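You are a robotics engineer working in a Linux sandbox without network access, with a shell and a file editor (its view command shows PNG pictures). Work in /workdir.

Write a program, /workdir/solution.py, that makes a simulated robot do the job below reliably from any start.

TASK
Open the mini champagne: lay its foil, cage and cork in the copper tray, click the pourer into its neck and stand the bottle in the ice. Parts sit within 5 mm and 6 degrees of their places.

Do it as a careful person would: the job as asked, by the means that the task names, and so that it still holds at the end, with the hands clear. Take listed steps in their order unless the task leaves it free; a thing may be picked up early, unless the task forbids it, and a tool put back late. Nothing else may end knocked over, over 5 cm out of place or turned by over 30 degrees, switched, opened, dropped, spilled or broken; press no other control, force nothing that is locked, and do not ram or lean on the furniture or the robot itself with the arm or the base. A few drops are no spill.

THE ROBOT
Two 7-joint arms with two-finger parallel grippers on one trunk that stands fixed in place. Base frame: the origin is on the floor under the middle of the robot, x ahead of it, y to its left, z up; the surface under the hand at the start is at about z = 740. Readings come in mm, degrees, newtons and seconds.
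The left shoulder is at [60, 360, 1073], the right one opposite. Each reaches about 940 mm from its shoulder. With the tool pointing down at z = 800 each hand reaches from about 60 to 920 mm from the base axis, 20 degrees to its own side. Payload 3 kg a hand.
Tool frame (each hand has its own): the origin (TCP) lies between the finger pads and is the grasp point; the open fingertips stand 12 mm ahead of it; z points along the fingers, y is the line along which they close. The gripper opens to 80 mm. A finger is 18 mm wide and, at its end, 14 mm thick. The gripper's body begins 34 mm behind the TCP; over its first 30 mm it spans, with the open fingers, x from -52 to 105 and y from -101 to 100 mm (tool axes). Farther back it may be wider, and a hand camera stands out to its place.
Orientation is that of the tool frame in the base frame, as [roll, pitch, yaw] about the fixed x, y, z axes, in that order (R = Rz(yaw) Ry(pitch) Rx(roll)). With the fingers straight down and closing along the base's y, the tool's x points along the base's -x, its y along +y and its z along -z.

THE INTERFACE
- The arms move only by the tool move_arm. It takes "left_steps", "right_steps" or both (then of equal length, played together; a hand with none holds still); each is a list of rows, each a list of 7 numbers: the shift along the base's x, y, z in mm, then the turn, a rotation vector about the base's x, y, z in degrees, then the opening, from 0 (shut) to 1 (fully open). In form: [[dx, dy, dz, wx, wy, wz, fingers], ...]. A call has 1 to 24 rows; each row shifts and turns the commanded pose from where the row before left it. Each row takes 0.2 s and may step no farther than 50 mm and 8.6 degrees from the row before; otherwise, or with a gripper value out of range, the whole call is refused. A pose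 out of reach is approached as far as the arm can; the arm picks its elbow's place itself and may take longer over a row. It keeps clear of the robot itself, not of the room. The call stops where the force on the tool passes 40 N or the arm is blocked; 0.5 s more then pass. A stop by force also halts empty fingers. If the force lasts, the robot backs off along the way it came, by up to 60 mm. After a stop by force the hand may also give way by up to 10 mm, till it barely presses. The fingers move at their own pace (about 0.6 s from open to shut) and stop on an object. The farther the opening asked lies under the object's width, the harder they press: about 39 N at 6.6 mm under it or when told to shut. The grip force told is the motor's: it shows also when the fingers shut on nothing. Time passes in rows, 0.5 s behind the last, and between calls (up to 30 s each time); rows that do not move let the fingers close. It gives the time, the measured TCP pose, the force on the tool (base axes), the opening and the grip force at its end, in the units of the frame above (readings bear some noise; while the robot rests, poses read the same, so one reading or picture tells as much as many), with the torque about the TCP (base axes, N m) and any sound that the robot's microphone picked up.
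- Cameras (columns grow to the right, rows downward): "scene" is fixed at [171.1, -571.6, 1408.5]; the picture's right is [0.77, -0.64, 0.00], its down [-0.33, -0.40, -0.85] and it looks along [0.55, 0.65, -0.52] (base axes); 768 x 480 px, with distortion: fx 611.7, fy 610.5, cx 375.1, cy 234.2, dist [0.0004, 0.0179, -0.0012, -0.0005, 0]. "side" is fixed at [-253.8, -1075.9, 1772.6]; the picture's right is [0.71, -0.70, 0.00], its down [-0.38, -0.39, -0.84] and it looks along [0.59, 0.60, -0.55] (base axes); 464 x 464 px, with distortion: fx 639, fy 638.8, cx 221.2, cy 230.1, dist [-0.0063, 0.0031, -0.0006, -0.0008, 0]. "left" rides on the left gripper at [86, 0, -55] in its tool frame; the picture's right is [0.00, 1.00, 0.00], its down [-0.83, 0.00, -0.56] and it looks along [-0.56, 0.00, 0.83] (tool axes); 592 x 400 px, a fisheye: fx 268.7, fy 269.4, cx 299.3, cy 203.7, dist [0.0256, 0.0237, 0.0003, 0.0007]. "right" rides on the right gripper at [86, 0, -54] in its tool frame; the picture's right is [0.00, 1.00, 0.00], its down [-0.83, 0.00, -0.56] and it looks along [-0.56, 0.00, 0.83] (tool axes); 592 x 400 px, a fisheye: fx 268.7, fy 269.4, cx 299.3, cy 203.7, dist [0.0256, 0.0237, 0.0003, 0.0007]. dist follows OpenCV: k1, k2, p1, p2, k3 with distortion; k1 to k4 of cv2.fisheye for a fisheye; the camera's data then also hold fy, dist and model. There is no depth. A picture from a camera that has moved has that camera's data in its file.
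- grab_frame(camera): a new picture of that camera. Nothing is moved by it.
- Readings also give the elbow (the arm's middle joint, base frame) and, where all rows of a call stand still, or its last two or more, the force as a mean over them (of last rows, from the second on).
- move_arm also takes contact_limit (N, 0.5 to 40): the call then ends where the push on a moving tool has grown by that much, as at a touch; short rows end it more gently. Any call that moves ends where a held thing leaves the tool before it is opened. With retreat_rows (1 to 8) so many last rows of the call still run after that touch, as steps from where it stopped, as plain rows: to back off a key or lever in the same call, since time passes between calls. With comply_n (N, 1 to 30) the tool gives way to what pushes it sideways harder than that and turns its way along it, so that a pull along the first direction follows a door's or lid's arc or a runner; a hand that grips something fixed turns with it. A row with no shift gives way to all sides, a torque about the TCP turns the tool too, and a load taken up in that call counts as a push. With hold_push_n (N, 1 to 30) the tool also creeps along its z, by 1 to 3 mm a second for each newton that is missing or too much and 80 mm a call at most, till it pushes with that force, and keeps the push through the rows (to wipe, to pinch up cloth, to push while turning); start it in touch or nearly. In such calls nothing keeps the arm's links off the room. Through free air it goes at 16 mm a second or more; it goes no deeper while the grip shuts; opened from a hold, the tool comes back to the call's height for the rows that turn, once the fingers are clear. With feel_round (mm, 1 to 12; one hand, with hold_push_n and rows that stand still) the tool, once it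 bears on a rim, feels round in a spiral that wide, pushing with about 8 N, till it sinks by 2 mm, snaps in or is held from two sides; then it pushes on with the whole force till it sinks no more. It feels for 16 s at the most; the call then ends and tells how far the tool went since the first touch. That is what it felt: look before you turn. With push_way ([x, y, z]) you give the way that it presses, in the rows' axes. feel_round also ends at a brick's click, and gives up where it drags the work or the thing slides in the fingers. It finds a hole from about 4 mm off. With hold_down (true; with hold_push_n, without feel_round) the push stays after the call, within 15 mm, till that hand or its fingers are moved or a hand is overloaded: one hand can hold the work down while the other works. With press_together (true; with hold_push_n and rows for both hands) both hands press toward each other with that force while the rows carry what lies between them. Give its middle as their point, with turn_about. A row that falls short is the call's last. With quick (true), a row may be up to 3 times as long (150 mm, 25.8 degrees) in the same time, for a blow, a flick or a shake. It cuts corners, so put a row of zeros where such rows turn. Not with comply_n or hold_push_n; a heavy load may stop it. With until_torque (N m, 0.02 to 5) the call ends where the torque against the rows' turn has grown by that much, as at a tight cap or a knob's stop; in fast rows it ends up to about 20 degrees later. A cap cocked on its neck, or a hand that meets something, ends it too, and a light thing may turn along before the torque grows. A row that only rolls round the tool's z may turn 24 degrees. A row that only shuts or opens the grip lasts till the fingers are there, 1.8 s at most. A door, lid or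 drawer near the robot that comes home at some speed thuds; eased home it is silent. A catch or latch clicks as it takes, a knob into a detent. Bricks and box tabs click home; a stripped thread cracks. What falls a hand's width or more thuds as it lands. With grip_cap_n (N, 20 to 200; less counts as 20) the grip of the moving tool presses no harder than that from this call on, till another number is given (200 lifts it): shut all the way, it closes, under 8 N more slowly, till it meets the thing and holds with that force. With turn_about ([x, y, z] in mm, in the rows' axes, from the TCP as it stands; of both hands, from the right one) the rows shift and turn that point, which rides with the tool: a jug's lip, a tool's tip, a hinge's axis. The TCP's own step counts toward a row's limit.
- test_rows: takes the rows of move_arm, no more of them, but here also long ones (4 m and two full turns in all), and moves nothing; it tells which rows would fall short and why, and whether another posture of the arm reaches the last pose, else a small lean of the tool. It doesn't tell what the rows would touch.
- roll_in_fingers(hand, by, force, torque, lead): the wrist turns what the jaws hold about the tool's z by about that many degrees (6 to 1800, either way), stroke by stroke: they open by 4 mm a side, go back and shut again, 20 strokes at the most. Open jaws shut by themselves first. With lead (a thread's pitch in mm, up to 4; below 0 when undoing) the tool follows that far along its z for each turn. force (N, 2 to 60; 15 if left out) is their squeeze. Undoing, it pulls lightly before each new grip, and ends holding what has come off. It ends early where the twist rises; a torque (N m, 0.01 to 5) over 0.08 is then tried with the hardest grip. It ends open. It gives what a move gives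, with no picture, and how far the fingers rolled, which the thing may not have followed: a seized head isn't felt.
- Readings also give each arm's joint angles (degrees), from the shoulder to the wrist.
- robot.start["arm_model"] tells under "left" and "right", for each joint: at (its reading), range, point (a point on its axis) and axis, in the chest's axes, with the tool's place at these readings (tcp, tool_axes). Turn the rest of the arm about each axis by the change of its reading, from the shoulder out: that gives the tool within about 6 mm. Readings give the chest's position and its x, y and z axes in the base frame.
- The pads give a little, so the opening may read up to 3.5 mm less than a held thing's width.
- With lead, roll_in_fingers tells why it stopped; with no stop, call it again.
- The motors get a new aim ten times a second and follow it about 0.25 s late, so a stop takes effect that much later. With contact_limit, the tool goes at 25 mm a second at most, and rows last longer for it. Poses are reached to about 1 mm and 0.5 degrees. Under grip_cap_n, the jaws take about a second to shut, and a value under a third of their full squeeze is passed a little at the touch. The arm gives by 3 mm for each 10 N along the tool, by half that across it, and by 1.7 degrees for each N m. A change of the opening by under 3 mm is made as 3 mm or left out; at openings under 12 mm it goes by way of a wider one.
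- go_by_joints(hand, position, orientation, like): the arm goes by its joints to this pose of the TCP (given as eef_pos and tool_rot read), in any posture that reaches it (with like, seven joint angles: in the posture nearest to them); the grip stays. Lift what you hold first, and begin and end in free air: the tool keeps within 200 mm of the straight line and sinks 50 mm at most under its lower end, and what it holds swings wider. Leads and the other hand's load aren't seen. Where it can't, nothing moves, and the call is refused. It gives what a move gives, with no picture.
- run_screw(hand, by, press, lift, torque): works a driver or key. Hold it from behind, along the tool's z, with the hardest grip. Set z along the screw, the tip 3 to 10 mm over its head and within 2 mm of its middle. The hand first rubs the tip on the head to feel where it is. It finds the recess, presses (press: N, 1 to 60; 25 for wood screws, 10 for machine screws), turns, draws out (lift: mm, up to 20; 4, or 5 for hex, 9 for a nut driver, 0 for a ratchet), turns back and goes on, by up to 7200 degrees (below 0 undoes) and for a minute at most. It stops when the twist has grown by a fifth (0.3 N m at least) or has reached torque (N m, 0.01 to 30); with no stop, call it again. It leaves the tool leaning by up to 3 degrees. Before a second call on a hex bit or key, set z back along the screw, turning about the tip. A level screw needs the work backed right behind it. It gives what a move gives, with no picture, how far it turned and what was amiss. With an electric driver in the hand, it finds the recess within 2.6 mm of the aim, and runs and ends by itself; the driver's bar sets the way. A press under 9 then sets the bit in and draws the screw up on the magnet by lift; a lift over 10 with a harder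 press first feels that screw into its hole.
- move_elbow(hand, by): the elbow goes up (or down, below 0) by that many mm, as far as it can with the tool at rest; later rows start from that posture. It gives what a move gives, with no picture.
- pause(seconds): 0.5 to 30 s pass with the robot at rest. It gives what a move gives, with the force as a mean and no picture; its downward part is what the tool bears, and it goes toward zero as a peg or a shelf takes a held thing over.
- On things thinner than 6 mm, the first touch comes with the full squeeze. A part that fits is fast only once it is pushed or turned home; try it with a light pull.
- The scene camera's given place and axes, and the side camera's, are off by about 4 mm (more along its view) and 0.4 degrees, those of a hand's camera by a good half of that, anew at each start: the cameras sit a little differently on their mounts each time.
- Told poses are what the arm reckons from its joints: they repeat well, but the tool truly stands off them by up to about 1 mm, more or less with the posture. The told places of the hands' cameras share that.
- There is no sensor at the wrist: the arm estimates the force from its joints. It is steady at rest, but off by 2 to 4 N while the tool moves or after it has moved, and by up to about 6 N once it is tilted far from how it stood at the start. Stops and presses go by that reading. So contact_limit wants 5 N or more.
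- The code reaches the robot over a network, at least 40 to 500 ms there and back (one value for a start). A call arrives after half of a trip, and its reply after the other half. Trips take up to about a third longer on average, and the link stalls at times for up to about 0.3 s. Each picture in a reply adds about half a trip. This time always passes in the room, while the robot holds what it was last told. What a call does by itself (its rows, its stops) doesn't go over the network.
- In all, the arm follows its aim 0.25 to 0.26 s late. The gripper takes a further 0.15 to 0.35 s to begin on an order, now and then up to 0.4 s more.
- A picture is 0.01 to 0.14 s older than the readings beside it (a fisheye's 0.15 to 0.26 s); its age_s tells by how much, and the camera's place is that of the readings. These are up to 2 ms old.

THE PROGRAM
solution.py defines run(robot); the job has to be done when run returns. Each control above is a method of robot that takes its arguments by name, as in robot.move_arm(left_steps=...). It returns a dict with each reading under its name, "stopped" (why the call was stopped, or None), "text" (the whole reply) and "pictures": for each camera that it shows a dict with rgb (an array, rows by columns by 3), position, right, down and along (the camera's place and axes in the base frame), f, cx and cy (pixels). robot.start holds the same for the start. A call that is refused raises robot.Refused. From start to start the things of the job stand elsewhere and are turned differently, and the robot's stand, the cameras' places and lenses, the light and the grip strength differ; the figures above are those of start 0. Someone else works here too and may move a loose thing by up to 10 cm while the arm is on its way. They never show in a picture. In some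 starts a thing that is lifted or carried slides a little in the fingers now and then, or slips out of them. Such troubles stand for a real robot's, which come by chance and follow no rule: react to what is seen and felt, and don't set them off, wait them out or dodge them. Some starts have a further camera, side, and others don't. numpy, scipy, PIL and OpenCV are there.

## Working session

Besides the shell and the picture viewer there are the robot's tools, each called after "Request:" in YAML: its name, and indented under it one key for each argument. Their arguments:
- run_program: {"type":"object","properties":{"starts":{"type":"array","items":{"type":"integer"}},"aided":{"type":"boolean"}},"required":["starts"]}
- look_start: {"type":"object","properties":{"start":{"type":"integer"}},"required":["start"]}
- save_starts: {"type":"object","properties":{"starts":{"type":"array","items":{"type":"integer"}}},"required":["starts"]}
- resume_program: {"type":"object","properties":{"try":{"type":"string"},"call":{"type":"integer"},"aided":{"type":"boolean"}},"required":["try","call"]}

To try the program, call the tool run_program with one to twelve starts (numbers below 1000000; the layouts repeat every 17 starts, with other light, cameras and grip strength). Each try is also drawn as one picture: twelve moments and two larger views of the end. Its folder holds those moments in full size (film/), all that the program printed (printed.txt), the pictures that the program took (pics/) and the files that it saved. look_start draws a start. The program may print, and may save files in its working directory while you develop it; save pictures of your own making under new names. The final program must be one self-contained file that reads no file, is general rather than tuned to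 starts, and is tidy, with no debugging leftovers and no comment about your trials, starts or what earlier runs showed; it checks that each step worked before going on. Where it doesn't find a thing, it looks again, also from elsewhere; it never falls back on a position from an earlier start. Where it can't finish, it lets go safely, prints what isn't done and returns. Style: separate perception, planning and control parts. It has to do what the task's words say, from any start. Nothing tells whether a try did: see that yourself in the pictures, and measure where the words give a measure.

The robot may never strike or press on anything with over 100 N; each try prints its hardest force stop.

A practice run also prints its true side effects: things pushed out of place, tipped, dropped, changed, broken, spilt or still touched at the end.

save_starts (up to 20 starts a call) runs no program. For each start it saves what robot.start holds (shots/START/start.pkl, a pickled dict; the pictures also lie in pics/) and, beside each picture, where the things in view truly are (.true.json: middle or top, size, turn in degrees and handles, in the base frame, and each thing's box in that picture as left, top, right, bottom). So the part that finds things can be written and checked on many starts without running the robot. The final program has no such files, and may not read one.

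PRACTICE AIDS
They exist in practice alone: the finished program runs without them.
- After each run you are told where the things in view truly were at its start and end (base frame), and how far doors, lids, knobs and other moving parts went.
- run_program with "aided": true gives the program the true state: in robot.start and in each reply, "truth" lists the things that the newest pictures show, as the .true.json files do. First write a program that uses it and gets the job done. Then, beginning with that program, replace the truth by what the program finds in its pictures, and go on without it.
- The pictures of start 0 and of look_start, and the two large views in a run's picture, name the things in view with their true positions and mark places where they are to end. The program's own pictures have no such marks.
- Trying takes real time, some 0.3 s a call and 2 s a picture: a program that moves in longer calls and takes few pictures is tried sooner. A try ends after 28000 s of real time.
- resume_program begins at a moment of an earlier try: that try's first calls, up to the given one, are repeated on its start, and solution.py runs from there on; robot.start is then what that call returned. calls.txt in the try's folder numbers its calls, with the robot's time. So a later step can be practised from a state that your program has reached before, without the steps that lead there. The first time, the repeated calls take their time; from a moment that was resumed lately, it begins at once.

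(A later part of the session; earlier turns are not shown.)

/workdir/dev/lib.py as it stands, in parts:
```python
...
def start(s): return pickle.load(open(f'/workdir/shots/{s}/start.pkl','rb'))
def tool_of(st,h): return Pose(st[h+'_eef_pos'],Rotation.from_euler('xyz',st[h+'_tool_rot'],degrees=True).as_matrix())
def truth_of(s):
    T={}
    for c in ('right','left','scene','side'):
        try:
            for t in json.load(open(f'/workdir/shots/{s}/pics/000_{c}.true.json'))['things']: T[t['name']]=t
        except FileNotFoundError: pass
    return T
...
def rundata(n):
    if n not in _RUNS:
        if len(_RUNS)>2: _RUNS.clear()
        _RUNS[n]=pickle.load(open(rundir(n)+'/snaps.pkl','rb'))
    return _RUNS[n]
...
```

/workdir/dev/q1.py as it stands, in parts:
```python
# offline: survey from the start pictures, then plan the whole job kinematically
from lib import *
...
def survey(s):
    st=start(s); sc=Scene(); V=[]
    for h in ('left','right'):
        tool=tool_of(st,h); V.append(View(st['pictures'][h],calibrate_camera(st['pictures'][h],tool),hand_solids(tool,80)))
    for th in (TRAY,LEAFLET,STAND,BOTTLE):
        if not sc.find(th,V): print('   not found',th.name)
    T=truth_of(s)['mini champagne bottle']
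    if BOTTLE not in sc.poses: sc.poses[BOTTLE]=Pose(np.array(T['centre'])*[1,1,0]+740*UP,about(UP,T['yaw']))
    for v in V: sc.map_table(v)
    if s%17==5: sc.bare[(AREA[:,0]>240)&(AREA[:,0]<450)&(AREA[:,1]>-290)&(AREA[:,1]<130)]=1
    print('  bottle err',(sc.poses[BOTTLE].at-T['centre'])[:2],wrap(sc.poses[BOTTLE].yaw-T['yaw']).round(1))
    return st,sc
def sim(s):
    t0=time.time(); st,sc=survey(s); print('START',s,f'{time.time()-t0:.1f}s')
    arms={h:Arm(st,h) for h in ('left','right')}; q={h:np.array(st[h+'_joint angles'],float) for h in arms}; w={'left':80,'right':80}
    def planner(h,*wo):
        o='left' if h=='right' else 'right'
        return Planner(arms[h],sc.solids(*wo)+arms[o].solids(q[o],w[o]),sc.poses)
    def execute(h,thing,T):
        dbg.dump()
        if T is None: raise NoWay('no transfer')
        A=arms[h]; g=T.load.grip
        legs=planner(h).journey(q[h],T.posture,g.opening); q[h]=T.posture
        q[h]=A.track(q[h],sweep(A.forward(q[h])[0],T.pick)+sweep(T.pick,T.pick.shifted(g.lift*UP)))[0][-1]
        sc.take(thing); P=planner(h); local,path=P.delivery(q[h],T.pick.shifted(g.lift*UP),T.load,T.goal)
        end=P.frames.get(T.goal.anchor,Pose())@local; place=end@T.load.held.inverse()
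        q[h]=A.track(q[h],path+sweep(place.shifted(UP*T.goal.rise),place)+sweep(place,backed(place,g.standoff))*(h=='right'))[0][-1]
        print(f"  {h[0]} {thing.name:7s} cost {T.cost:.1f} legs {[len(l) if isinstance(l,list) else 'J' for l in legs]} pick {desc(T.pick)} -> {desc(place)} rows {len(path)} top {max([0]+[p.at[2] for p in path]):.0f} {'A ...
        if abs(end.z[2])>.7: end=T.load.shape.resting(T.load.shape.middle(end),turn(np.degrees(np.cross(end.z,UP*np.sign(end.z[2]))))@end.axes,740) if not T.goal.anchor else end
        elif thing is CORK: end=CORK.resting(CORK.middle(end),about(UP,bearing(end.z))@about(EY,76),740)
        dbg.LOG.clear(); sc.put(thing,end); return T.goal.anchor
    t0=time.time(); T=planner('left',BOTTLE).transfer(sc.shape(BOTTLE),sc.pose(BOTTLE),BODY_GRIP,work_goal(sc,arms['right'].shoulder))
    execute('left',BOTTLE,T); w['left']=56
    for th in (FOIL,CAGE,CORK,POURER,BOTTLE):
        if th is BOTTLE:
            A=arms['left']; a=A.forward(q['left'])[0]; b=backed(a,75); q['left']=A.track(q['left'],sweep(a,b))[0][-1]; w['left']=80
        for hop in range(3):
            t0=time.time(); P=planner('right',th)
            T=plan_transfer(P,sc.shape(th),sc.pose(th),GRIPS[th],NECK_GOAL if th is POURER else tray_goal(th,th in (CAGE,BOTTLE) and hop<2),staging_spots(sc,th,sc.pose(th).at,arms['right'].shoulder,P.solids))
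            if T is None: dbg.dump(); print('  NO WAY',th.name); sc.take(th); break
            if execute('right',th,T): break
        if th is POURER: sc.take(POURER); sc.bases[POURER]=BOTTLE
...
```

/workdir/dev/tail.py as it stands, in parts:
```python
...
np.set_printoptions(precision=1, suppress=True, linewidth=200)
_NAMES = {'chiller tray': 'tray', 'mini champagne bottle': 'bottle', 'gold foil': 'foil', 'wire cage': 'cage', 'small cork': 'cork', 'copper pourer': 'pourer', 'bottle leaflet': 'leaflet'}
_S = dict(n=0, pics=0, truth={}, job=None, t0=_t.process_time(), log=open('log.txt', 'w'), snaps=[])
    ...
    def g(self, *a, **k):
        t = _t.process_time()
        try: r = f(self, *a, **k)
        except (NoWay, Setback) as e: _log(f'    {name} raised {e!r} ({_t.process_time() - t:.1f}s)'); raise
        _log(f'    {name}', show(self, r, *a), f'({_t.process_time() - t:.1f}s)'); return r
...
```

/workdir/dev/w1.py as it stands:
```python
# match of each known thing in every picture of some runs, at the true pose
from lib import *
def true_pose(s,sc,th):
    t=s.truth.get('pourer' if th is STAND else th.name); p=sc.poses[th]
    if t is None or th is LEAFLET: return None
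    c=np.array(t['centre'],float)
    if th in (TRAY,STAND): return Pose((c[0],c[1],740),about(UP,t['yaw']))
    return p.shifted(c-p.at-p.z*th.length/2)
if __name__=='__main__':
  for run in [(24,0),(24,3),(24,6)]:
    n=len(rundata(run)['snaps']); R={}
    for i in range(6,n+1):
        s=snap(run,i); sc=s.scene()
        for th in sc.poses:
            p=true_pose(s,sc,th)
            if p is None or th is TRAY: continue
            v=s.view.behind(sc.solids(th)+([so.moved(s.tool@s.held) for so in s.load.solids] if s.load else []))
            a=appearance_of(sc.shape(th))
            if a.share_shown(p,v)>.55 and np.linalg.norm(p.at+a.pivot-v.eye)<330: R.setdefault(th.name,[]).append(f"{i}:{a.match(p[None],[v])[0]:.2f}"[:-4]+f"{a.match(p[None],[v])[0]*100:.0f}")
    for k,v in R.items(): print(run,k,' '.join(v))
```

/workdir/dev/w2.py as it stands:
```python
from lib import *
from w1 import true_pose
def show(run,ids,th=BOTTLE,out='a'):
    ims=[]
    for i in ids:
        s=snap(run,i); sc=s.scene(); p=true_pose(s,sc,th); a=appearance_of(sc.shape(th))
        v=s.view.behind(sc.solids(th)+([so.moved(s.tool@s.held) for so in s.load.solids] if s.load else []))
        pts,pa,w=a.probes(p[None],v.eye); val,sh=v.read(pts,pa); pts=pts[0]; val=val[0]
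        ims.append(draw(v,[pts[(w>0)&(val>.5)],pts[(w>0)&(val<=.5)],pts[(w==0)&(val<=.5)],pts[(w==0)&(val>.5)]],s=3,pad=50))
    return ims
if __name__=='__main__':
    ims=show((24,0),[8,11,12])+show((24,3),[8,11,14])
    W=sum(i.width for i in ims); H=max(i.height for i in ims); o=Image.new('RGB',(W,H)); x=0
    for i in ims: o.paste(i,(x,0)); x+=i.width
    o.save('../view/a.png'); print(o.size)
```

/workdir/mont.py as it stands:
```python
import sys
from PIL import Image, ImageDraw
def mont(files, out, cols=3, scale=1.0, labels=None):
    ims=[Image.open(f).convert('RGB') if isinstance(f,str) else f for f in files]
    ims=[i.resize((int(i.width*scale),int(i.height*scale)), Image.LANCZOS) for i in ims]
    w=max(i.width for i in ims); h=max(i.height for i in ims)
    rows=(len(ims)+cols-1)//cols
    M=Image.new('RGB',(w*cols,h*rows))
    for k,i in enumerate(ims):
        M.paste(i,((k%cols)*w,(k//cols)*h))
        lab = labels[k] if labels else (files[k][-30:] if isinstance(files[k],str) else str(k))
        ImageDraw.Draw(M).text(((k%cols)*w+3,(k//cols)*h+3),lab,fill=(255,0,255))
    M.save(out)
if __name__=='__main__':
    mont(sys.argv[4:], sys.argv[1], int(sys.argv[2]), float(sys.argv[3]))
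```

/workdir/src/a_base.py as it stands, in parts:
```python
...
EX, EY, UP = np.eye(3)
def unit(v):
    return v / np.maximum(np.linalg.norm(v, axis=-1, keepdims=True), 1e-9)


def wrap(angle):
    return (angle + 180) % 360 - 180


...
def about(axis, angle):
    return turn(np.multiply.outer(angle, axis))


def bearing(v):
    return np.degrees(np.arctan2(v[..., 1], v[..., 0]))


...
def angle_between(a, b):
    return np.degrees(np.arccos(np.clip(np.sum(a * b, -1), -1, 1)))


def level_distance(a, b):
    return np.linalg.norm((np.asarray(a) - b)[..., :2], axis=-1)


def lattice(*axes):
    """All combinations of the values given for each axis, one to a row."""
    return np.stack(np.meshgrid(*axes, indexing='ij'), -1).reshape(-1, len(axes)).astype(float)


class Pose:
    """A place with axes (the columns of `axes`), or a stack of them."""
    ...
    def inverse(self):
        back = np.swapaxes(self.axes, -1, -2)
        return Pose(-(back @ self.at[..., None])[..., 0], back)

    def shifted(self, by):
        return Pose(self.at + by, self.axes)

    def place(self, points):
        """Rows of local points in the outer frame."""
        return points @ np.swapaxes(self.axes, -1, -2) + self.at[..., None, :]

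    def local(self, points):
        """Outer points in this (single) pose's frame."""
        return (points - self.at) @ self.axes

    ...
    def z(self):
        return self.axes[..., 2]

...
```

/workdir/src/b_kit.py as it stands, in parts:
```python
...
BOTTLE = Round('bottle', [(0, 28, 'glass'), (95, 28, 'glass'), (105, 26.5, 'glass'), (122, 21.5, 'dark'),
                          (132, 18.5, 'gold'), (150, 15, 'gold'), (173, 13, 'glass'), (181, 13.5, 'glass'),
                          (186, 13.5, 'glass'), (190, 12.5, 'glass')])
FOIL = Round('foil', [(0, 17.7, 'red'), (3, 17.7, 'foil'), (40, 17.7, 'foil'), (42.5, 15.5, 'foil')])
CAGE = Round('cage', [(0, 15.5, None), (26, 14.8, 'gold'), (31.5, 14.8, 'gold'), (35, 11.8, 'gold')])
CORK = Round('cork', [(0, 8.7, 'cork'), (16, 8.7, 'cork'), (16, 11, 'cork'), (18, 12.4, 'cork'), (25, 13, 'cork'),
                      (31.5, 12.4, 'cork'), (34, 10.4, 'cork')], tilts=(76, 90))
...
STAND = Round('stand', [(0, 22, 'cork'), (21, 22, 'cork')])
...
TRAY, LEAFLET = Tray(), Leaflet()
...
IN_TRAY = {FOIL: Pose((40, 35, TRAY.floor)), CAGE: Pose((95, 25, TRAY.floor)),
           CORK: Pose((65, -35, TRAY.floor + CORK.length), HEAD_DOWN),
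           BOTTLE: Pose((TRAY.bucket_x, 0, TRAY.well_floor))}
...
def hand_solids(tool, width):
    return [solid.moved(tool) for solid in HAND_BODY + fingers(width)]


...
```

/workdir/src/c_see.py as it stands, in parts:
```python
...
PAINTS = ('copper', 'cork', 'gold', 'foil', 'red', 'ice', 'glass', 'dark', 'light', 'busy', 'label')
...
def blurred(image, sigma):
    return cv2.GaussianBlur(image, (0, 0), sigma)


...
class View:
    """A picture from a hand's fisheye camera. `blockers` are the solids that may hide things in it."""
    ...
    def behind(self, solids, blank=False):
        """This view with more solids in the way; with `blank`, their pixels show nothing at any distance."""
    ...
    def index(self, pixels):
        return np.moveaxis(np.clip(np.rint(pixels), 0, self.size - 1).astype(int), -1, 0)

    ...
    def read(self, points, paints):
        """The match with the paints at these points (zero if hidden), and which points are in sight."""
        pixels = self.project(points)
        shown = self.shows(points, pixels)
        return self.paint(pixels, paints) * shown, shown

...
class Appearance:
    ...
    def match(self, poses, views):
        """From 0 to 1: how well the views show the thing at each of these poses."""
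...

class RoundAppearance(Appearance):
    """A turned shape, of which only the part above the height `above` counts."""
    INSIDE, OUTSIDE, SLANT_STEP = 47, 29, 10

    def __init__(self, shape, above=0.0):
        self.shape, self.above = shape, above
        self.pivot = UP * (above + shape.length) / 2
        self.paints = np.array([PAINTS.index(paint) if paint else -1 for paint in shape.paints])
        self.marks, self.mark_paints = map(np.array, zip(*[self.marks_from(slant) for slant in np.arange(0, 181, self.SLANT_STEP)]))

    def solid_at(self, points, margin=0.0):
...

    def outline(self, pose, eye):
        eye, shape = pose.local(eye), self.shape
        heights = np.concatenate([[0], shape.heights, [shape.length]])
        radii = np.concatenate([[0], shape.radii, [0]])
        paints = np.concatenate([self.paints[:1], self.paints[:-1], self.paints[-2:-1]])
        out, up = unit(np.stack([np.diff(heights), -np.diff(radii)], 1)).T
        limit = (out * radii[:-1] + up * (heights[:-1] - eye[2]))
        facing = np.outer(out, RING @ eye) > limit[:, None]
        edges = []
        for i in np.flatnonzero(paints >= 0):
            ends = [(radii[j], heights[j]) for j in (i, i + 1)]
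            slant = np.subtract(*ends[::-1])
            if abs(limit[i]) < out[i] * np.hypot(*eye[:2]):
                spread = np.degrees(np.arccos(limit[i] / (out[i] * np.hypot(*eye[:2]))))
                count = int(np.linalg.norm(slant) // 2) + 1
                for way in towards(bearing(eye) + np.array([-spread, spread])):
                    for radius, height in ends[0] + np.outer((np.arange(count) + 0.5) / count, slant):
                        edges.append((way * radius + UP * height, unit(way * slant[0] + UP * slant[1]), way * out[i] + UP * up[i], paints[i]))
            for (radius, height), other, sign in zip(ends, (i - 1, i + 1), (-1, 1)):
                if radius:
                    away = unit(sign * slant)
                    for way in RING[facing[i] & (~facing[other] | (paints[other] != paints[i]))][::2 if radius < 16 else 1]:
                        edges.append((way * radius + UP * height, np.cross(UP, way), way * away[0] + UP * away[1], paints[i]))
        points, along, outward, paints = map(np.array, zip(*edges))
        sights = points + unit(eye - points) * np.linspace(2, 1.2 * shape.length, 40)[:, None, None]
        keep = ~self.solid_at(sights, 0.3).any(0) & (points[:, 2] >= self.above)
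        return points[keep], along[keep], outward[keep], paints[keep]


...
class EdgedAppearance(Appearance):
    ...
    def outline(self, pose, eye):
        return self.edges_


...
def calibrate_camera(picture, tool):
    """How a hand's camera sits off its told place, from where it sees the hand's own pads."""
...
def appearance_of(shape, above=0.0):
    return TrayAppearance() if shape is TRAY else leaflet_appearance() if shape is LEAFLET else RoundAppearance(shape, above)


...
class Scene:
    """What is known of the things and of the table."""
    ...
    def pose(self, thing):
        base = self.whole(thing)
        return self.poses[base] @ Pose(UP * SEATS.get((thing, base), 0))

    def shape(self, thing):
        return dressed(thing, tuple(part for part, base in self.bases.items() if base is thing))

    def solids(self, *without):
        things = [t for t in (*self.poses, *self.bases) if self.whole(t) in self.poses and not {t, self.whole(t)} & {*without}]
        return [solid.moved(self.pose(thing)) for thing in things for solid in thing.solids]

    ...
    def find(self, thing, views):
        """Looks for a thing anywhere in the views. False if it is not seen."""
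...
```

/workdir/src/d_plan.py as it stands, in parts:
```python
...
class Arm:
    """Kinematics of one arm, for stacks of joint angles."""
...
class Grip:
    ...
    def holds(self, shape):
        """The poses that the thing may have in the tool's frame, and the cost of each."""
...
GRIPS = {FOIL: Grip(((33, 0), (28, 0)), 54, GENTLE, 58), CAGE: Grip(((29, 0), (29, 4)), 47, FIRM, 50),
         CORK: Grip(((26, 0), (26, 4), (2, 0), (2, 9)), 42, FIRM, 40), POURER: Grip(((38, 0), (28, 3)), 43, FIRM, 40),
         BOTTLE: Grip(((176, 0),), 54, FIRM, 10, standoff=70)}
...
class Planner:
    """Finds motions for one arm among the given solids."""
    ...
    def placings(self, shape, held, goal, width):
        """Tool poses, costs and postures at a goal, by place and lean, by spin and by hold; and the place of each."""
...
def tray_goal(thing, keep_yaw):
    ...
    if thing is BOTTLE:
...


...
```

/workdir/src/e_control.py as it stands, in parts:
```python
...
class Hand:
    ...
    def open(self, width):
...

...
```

View /workdir/view/a.png

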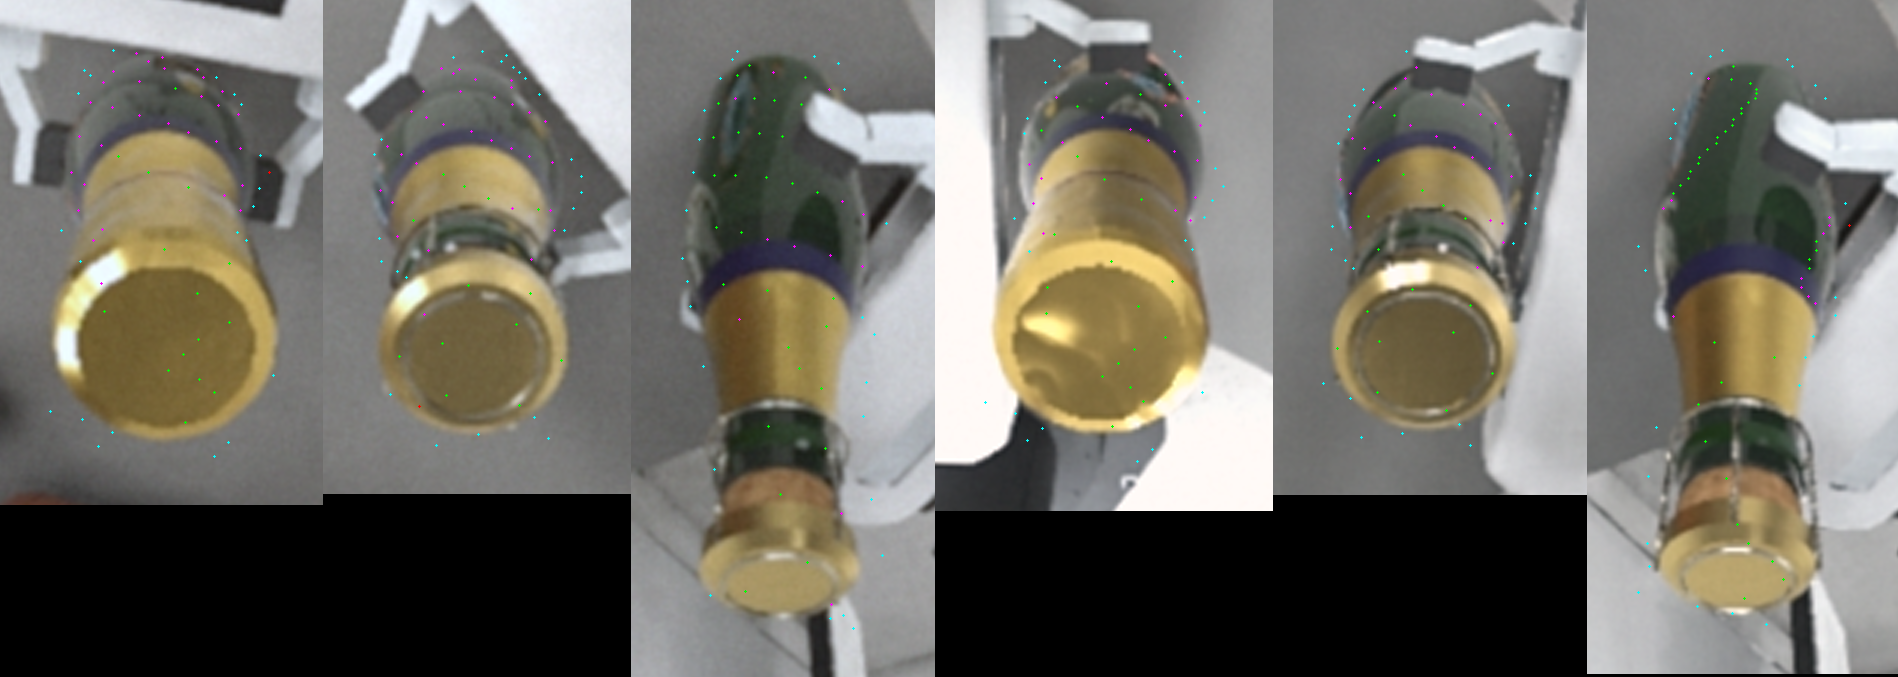

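```bash
cd /workdir && python - <<'EOF'
import re
s=open('src/c_see.py').read()
a=s.index("    INSIDE, OUTSIDE, SLANT_STEP = 47, 29, 10")
b=s.index("    def outline(self, pose, eye):\n        eye, shape = pose.local(eye), self.shape")
new='''    INSIDE, OUTSIDE = 48, 30

    def __init__(self, shape, above=0.0):
        self.shape, self.above = shape, above
        self.pivot = UP * (above + shape.length) / 2
        self.paints = np.array([PAINTS.index(paint) if paint else -1 for paint in shape.paints])

    def paint_at(self, heights):
        return self.paints[np.searchsorted(self.shape.heights, heights) - 1]

    def solid_at(self, points, margin=0.0):
        radii = np.interp(points[..., 2], self.shape.heights, self.shape.radii, 0, 0)
        return (self.paint_at(points[..., 2]) >= 0) & (level_distance(points, 0) < radii - margin)

    @cache
    def marks_from(self, slant, distance):
        """Points on the shape and just beside it, with their paints, as seen from this far off its axis."""
        cell, reach = max(1.0, self.shape.length / 80), self.shape.length / 2 + self.shape.radius
        grid = [np.arange(-half, half, cell) for half in (1.2 * reach, 1.5 * self.shape.radius + 6, reach)]
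        points = lattice(*grid).reshape(*map(len, grid), 3)[:, :, ::-1]
        points[..., :2] *= 1 - points[..., 2:] / distance
        points = points @ about(EY, slant).T + self.pivot
        solid = self.solid_at(points)
        covered = solid.any(-1)
        beyond, nearest = distance_transform_edt(~covered, return_indices=True)
        depth = solid.argmax(-1)[tuple(nearest)]
        marks = np.take_along_axis(points, depth[..., None, None], 2)[:, :, 0]
        heights = marks[tuple(nearest)][..., 2]
        paints = self.paint_at(heights)
        # Shiny surfaces, and glass most of all, show their own colour only where they face the camera.
        facing = 1 / np.hypot(1, np.hypot(*np.gradient(blurred(depth.astype(float), 1))))
        telling = facing * np.where(np.isin(paints, [PAINTS.index('glass'), PAINTS.index('dark')]), 0.4, 1)
        zones = ((telling * (distance_transform_edt(covered) * cell > 2.5), self.INSIDE),
                 (np.abs(beyond * cell - 4.5) < cell, self.OUTSIDE))
        chosen = np.concatenate([spread_over(weights * (heights > self.above), count) for weights, count in zones])
        return marks.reshape(-1, 3)[chosen], paints.ravel()[chosen]

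    def probes(self, poses, eye):
        sight = eye - poses.place(self.pivot[None])[:, 0]
        side = unit(np.cross(poses.z, sight))
        facing = Pose(poses.at, np.stack([np.cross(side, poses.z), side, poses.z], -1))
        slants = 10 * np.rint(angle_between(poses.z, unit(sight)) / 10)
        lengths = np.clip(np.rint(2 * np.linalg.norm(sight, axis=1) / self.shape.length) / 2, 1, 3)
        kinds, kind = np.unique(np.stack([slants, lengths * self.shape.length], 1), axis=0, return_inverse=True)
        marks, paints = map(np.array, zip(*[self.marks_from(*each) for each in kinds]))
        return facing.place(marks[kind]), paints[kind], np.repeat([1.0, 0.0], (self.INSIDE, self.OUTSIDE))

'''
s=s[:a]+new+s[b:]
s=s.replace('''class RoundAppearance(Appearance):''','''def spread_over(weights, count):
    """Flat indices of so many cells of a grid, spread over it as the weights say."""
    rows = np.cumsum(weights.sum(1) + 1e-9)
    rows = np.searchsorted(rows / rows[-1], (np.arange(count) + 0.5) / count)
    columns = np.cumsum(weights[rows] + 1e-9, axis=1)
    shares = (np.arange(1, count + 1) * 0.618) % 1
    return rows * weights.shape[1] + np.argmax(columns > shares[:, None] * columns[:, -1:], axis=1)


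class RoundAppearance(Appearance):''')
open('src/c_see.py','w').write(s)
EOF
cd dev && time python w1.py && python w2.py
```

```text
(24, 0) stand 6:95 12:91 14:95 16:95 18:94 20:92 22:94 24:93 26:94 28:95 30:93 32:97 34:93 35:82 45:94 46:98 47:91
(24, 0) bottle 6:62 8:74 11:69 12:64 13:70 14:76 15:76 16:73 17:74 18:78 19:75 20:74 21:73 22:78 23:77 24:77 25:77 26:76 27:77 28:77 29:80 30:78 31:72 32:75 33:74 34:75 35:72 38:80 48:62 49:60 50:65 52:82 53:69 54:74 56:76 57:69 58:67 60:60 61:58
(24, 0) foil 10:94 37:97 42:79 45:96 46:96 60:74 61:75
(24, 0) cage 37:89 42:84 43:82 45:83 46:82 60:89
(24, 0) cork 40:100 41:100 43:100 44:99 46:100 60:93
(24, 3) stand 6:92 11:95 12:85 13:93 14:87 15:94 16:91 17:93 22:95 23:96 25:96 26:95 27:82
(24, 3) bottle 6:58 8:88 11:79 12:79 13:86 14:76 15:74 18:79 28:58
(24, 3) foil 10:99 17:100 22:100 23:100 25:94 26:100
(24, 3) cage 17:90 22:62 23:61 25:94 26:82 27:76
(24, 3) cork 20:100 21:100 23:100 24:100 26:100 27:100
(24, 6) bottle 6:57 7:54 9:86 10:71 11:76 14:79 15:80 16:68 17:65 20:80 30:66
(24, 6) foil 13:88 19:95 24:100 26:98 27:96 28:91 29:97
(24, 6) stand 15:92 16:95 17:99 18:95 27:93 28:92 29:85
(24, 6) cage 19:91 24:50 25:48 26:55 27:80 28:80 29:70
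(24, 6) cork 22:100 23:100 25:100 26:100 28:98 29:99
(1941, 686)
real	0m11.084s
user	0m10.826s
sys	0m0.442s
```

```bash
cd /workdir/dev && cat > w3.py <<'EOF'
# find on start pictures
from lib import *
NM={TRAY:'chiller tray',STAND:'copper pourer',BOTTLE:'mini champagne bottle'}
E={}
for s in range(int(sys.argv[1]),77,2):
    st=start(s); sc=Scene(); V=[]; T=truth_of(s); t0=time.time(); out=''
    for h in ('left','right'):
        tool=tool_of(st,h); V.append(View(st['pictures'][h],calibrate_camera(st['pictures'][h],tool),hand_solids(tool,80)))
    for th in (TRAY,LEAFLET,STAND,BOTTLE):
        if not sc.find(th,V): out+=f' MISS {th.name}'; continue
        if th is LEAFLET: continue
        t=T[NM[th]]; e=(sc.poses[th].at-t['centre'])[:2]; y=wrap(sc.poses[th].yaw-t['yaw']) if th is not STAND else 0
        m=appearance_of(sc.shape(th)).match(sc.poses[th][None],[v.behind(sc.solids(th)) for v in V])[0]
        E.setdefault(th.name,[]).append([*e,y,m])
        if np.linalg.norm(e)>5 or abs(y)>6 or m<.55: out+=f' {th.name} e{e} y{y:.0f} m{m:.2f}'
    if out: print(s,s%17,out,f'{time.time()-t0:.1f}s')
for k,v in E.items(): print(k,np.median(v,0),np.std(v,0),np.min(v,0)[3])
EOF
export OMP_NUM_THREADS=1 OPENBLAS_NUM_THREADS=1; (python w3.py 0 > /tmp/a0 2>&1 &  python w3.py 1 > /tmp/a1 2>&1; wait); cat /tmp/a0 /tmp/a1
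```

```text
20 3  bottle e[0.99 0.44] y7 m0.74 1.7s
22 5  bottle e[-10.45  -2.19] y5 m0.86 1.8s
36 2  bottle e[ 1.59 -5.18] y-1 m0.71 1.7s
56 5  MISS bottle 1.6s
tray [ 0.3  -0.63 -0.03  0.73] [1.5  1.1  0.42 0.05] 0.6375350861693605
stand [-0.68 -0.71  0.    0.89] [1.14 1.59 0.   0.06] 0.5742300602762651
bottle [-0.28 -0.9   0.    0.8 ] [2.   1.37 2.49 0.05] 0.6942698180371677
5 5  stand e[-0.35  3.49] y0 m0.51 MISS bottle 1.6s
39 5  bottle e[-2.8   0.71] y7 m0.81 1.6s
59 8  bottle e[-1.51 -1.31] y-6 m0.77 1.6s
61 10  bottle e[ 1.67 -2.05] y-10 m0.79 1.7s
73 5  MISS bottle 1.6s
tray [ 0.09 -0.85 -0.09  0.73] [1.5  0.99 0.43 0.05] 0.5557026855407348
stand [-0.8  -0.38  0.    0.91] [1.05 1.11 0.   0.07] 0.5109442041436374
bottle [-0.31 -0.45 -0.    0.79] [1.34 0.96 2.84 0.04] 0.6831933587409355
```

```bash
cd /workdir/dev && cat q2.py q1all.sh dbg.py; cd ..; ls runs/024_start0 runs/024_start0/film; cat runs/024_start0/printed.txt
```

```text
# cost of the three placings, with the tray where it is and drawn nearer
from q1 import *
for s in map(int,sys.argv[1:]):
    st,sc=survey(s); A=Arm(st,'right'); T0=sc.poses[TRAY]; sc.poses.pop(BOTTLE)
    D=[level_distance((T0@IN_TRAY[t]).at,A.shoulder) for t in (FOIL,CAGE,CORK)]
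    print('START',s,np.round(D))
    home=unit((A.shoulder-T0.at)*(1,1,0))
    for sh in (0,42)[:1+(max(D)>790)]:
        sc.poses[TRAY]=T0.shifted(home*sh); out=''
        for t in (FOIL,CAGE,CORK): sc.poses.pop(t,None)
        for t in (FOIL,CAGE,CORK):
            P=Planner(A,sc.solids(),sc.poses); g=GRIPS[t]; held,hc=g.holds(t); goal=tray_goal(t,False)
            tz=held.inverse().z[:,2]; ok=(tz>.6) if t is CORK else (tz<-.6)
            tools,c,q,si=P.placings(t,held[ok],goal,g.opening); c=c+hc[ok]
            i=np.unravel_index(c.argmin(),c.shape)
            out+=f' | {t.name} flat {c[0].min():.1f} (n{np.isfinite(c[0]).sum()}) best {c.min():.1f} lean {(0,6,6,12,12,18,18)[i[0]]} {desc(tools[i])[20:]}'
            sc.poses[t]=sc.poses[TRAY]@IN_TRAY[t]
        print('  ',sh,out.replace('head ','h').replace('tilt ','t'))
(python q1.py $1 > /tmp/a.txt 2>&1 &  python q1.py $2 > /tmp/b.txt 2>&1; wait); cat /tmp/a.txt /tmp/b.txt | sed "s/at \[/[/g; s/ rows.* top/ top/; s/pick //; s/'//g; s/\. / /g; s/\.\]/]/g; s/head /h/g; s/tilt /t/g; s/ANCHOR/*/; s/  */ /g" | grep -v "bottle err" | cut -c1-170
import lib
from lib import *
from collections import Counter
LOG=Counter(); VERB=[False]
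_f=Planner.follow
def why(self,joints,path,width,load,spare):
    if not path: return 'ok'
    q=joints; ps=[]
    for i,g in enumerate(path):
        r,miss=self.arm.approach(q,g,4)
        if miss>1.5: return f'miss'
        if np.abs(r-q).max()>25: return 'jump j%d'%(np.abs(r-q).argmax()+1)
        if self.arm.strain(r)==np.inf:
            lo,hi=self.arm.low.copy(),self.arm.high.copy(); lo[3]=28; hi[5]=150
            return 'limit j%d'%(np.minimum(r-lo,hi-r).argmin()+1)
        ps.append(q:=r)
    ps=np.array(ps); t=join(path)
    if self.outreach(ps).max()>max(self.outreach(joints),0): return 'outreach'
    if hand_gap(self.solids,t,width).min()-spare<LEAST_GAP: return 'hand'
    if self.arm_gap(ps).min()/2-spare<LEAST_GAP: return 'arm'
    if load and load.gap(self.solids,t).min()-spare<LEAST_GAP: return 'load'
    return 'ok'
def follow(self,joints,path,width,load=None,spare=0.0):
    r=_f(self,joints,path,width,load,spare)
    fr=sys._getframe(1); key=f'{fr.f_code.co_name}:{fr.f_lineno}'
    LOG[key+' '+('ok' if r[0]<np.inf else why(self,joints,path,width,load,spare))]+=1
    return r
_s=Planner.stations
def stations(self,tools,width):
    r=_s(self,tools,width); LOG[f'{sys._getframe(1).f_code.co_name} {r[0].shape} n={np.isfinite(r[0]).sum()} min={r[0].min():.1f}']+=1; return r
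_c=Planner.swing_clear
def swing_clear(self,a,b,width):
    r=_c(self,a,b,width); k='ok'
    if not r:
        ps=np.linspace(a,b,3+int(np.abs(b-a).max()/4)); t=self.arm.forward(ps)[0]; o=self.outreach(ps); st=np.linspace(t.at[0],t.at[-1],len(ps))
        k='dev' if np.linalg.norm(t.at-st,axis=1).max()>=170 else 'sink' if t.at[:,2].min()<=st[:,2].min()-35 else 'out' if o.max()>=max(o[0]+1,0) else 'arm' if self.arm_gap(ps).min()<=30 else 'hand'
    LOG['swing '+k]+=1; return r
def on(): Planner.swing_clear=swing_clear; Planner.follow=follow; Planner.stations=stations
def dump():
    for k,v in LOG.items(): print('       |',k,v)
    LOG.clear()
def render(groups,path='../view/a.png',centre=(650,0,860),s=0.9):
    """top, front and side views of lists of solids"""
    ims=[]
    for ax in (np.array([[0,-1,0],[-1,0,0]]),np.array([[0,-1,0],[0,0,-1]]),np.array([[1,0,0],[0,0,-1]])):
        im=np.full((800,800,3),255,np.uint8)
        for solids,col in zip(groups,[(90,90,90),(220,0,0),(0,0,220),(0,160,0),(200,120,0)]):
            for so in solids:
                if so.pad>0:
                    u=(so.pose.at-centre)@ax.T*s+400; cv2.circle(im,tuple(int(v) for v in u),int(so.pad*s),col,1)
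                else:
                    u=((so.skin(8)-centre)@ax.T*s+400).astype(np.int32); cv2.polylines(im,[cv2.convexHull(u)],True,col,1)
        ims.append(Image.fromarray(im))
    mont(ims,path,3)
runs/024_start0:
calls.txt
film
film.png
log.txt
pics
printed.txt
snaps.pkl
solution.py

runs/024_start0/film:
00_0s.png
01_31s.png
02_53s.png
03_78s.png
04_100s.png
05_125s.png
06_172s.png
07_219s.png
08_272s.png
09_339s.png
10_427s.png
11_532s.png
Trying again, since the cage is not where it was seen before.
Trying again, since the cage is not where it was seen before.
Trying again, since the cage is not where it was seen before.
The job is done.
calls 276 pictures 61 cpu 82s time 532s
```

```bash
cd /workdir/dev && cat > w4.py <<'EOF'
from lib import *
ims=[Image.fromarray(rundata((24,0))['snaps'][i-1]['picture']['rgb']) for i in (10,44,60,61)]
mont(ims,'../view/a.png',2,1.5)
EOF
python w4.py
```

```text
(no output)
```

View /workdir/view/a.png

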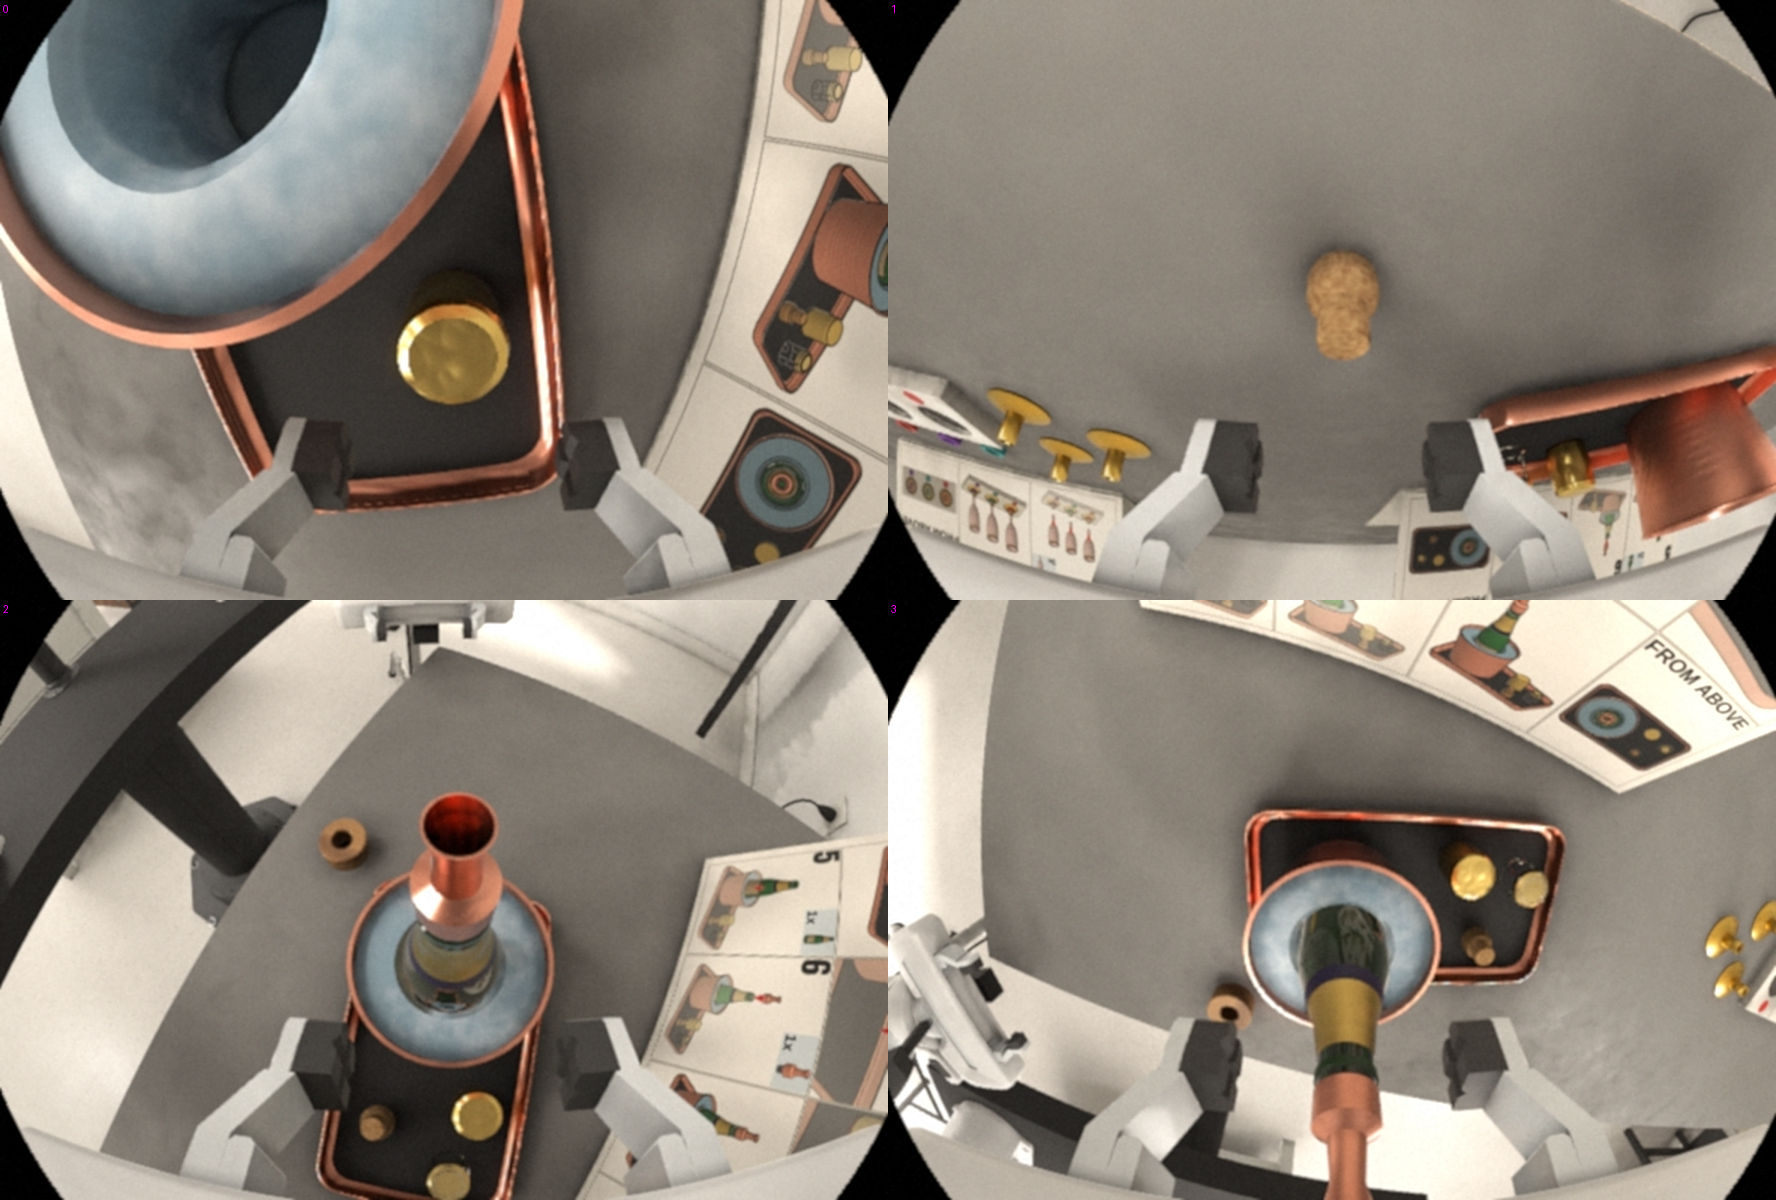

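```bash
cd /workdir/dev && cat > q2.py <<'EOF'
# cost of the three placings, with the tray where it is and drawn nearer
from q1 import *
import io,contextlib
for s in map(int,sys.argv[1:]):
    with contextlib.redirect_stdout(io.StringIO()): st,sc=survey(s)
    A=Arm(st,'right'); T0=sc.poses[TRAY]; B=sc.poses.pop(BOTTLE)
    home=unit((A.shoulder-T0.at)*(1,1,0)); out=f'{s:2d} yaw{wrap(T0.yaw-bearing(-home)):5.0f}'
    for sh in (0,40,80,120):
        sc.poses[TRAY]=T0.shifted(home*sh); t0=time.time()
        D=max(level_distance((sc.poses[TRAY]@IN_TRAY[t]).at,A.shoulder) for t in (FOIL,CAGE,CORK)); out+=f' | {D:.0f}'
        for t in (FOIL,CAGE,CORK): sc.poses.pop(t,None)
        worst=0
        for t in (FOIL,CAGE,CORK):
            P=Planner(A,sc.solids(),sc.poses); g=GRIPS[t]; held,hc=g.holds(t); goal=replace(tray_goal(t,False),leans=())
            tz=held.inverse().z[:,2]; ok=(tz>.6) if t is CORK else (tz<-.6)
            tools,c,q,si=P.placings(t,held[ok],goal,g.opening); c=c+hc[ok]
            out+=f' {c.min():.1f}/{(c<1.5).sum()}'; worst=max(worst,c.min())
            sc.poses[t]=sc.poses[TRAY]@IN_TRAY[t]
        if worst<.5: break
    print(out,f'{time.time()-t0:.1f}s')
EOF
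export OMP_NUM_THREADS=1 OPENBLAS_NUM_THREADS=1; (python q2.py 0 1 2 3 4 5 6 7 8 > /tmp/a0 2>&1 &  python q2.py 9 10 11 12 13 14 15 16 > /tmp/a1 2>&1; wait); cat /tmp/a0 /tmp/a1
```

```text
 0 yaw  -89 | 752 0.2/45 0.1/152 0.2/133 0.8s
 1 yaw  -82 | 832 inf/0 0.2/12 0.2/101 | 792 0.3/14 0.1/90 0.2/120 0.6s
 2 yaw  -73 | 816 1.1/1 0.1/28 0.2/106 | 776 0.2/21 0.1/99 0.2/125 0.6s
 3 yaw  161 | 707 0.2/79 0.1/97 0.3/67 1.0s
 4 yaw  -74 | 853 inf/0 0.8/3 0.2/77 | 813 1.0/1 0.1/29 0.2/110 | 774 0.2/24 0.1/107 0.2/127 0.5s
 5 yaw  163 | 554 0.1/46 0.1/116 0.2/99 0.9s
 6 yaw -128 | 762 0.2/70 0.1/181 0.2/127 0.7s
 7 yaw   48 | 907 inf/0 inf/0 inf/0 | 867 0.2/20 2.7/0 inf/0 | 827 0.3/8 0.2/17 inf/0 | 787 0.2/11 0.3/25 0.3/11 0.7s
 8 yaw -105 | 778 0.2/45 0.1/162 0.2/129 0.6s
 9 yaw  -27 | 869 1.6/0 1.4/2 1.1/1 | 829 1.0/2 0.1/24 0.3/39 | 789 0.2/13 0.1/54 0.2/78 0.5s
10 yaw  -90 | 745 0.2/51 0.1/163 0.2/136 0.7s
11 yaw -118 | 777 0.2/57 0.1/177 0.2/132 0.6s
12 yaw  -15 | 833 1.0/2 0.2/19 0.4/14 | 793 0.2/13 0.2/48 0.2/54 0.6s
13 yaw   73 | 840 0.1/46 0.2/43 0.8/2 | 800 0.2/22 0.2/35 0.3/18 0.6s
14 yaw  -97 | 797 0.2/23 0.1/120 0.2/124 0.6s
15 yaw   85 | 837 0.1/75 0.1/90 0.6/7 | 797 0.1/69 0.1/113 0.3/37 0.7s
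16 yaw   36 | 843 0.1/19 0.6/5 inf/0 | 803 0.1/38 0.2/37 0.7/1 | 763 0.2/21 0.2/47 0.3/18 0.7s
```

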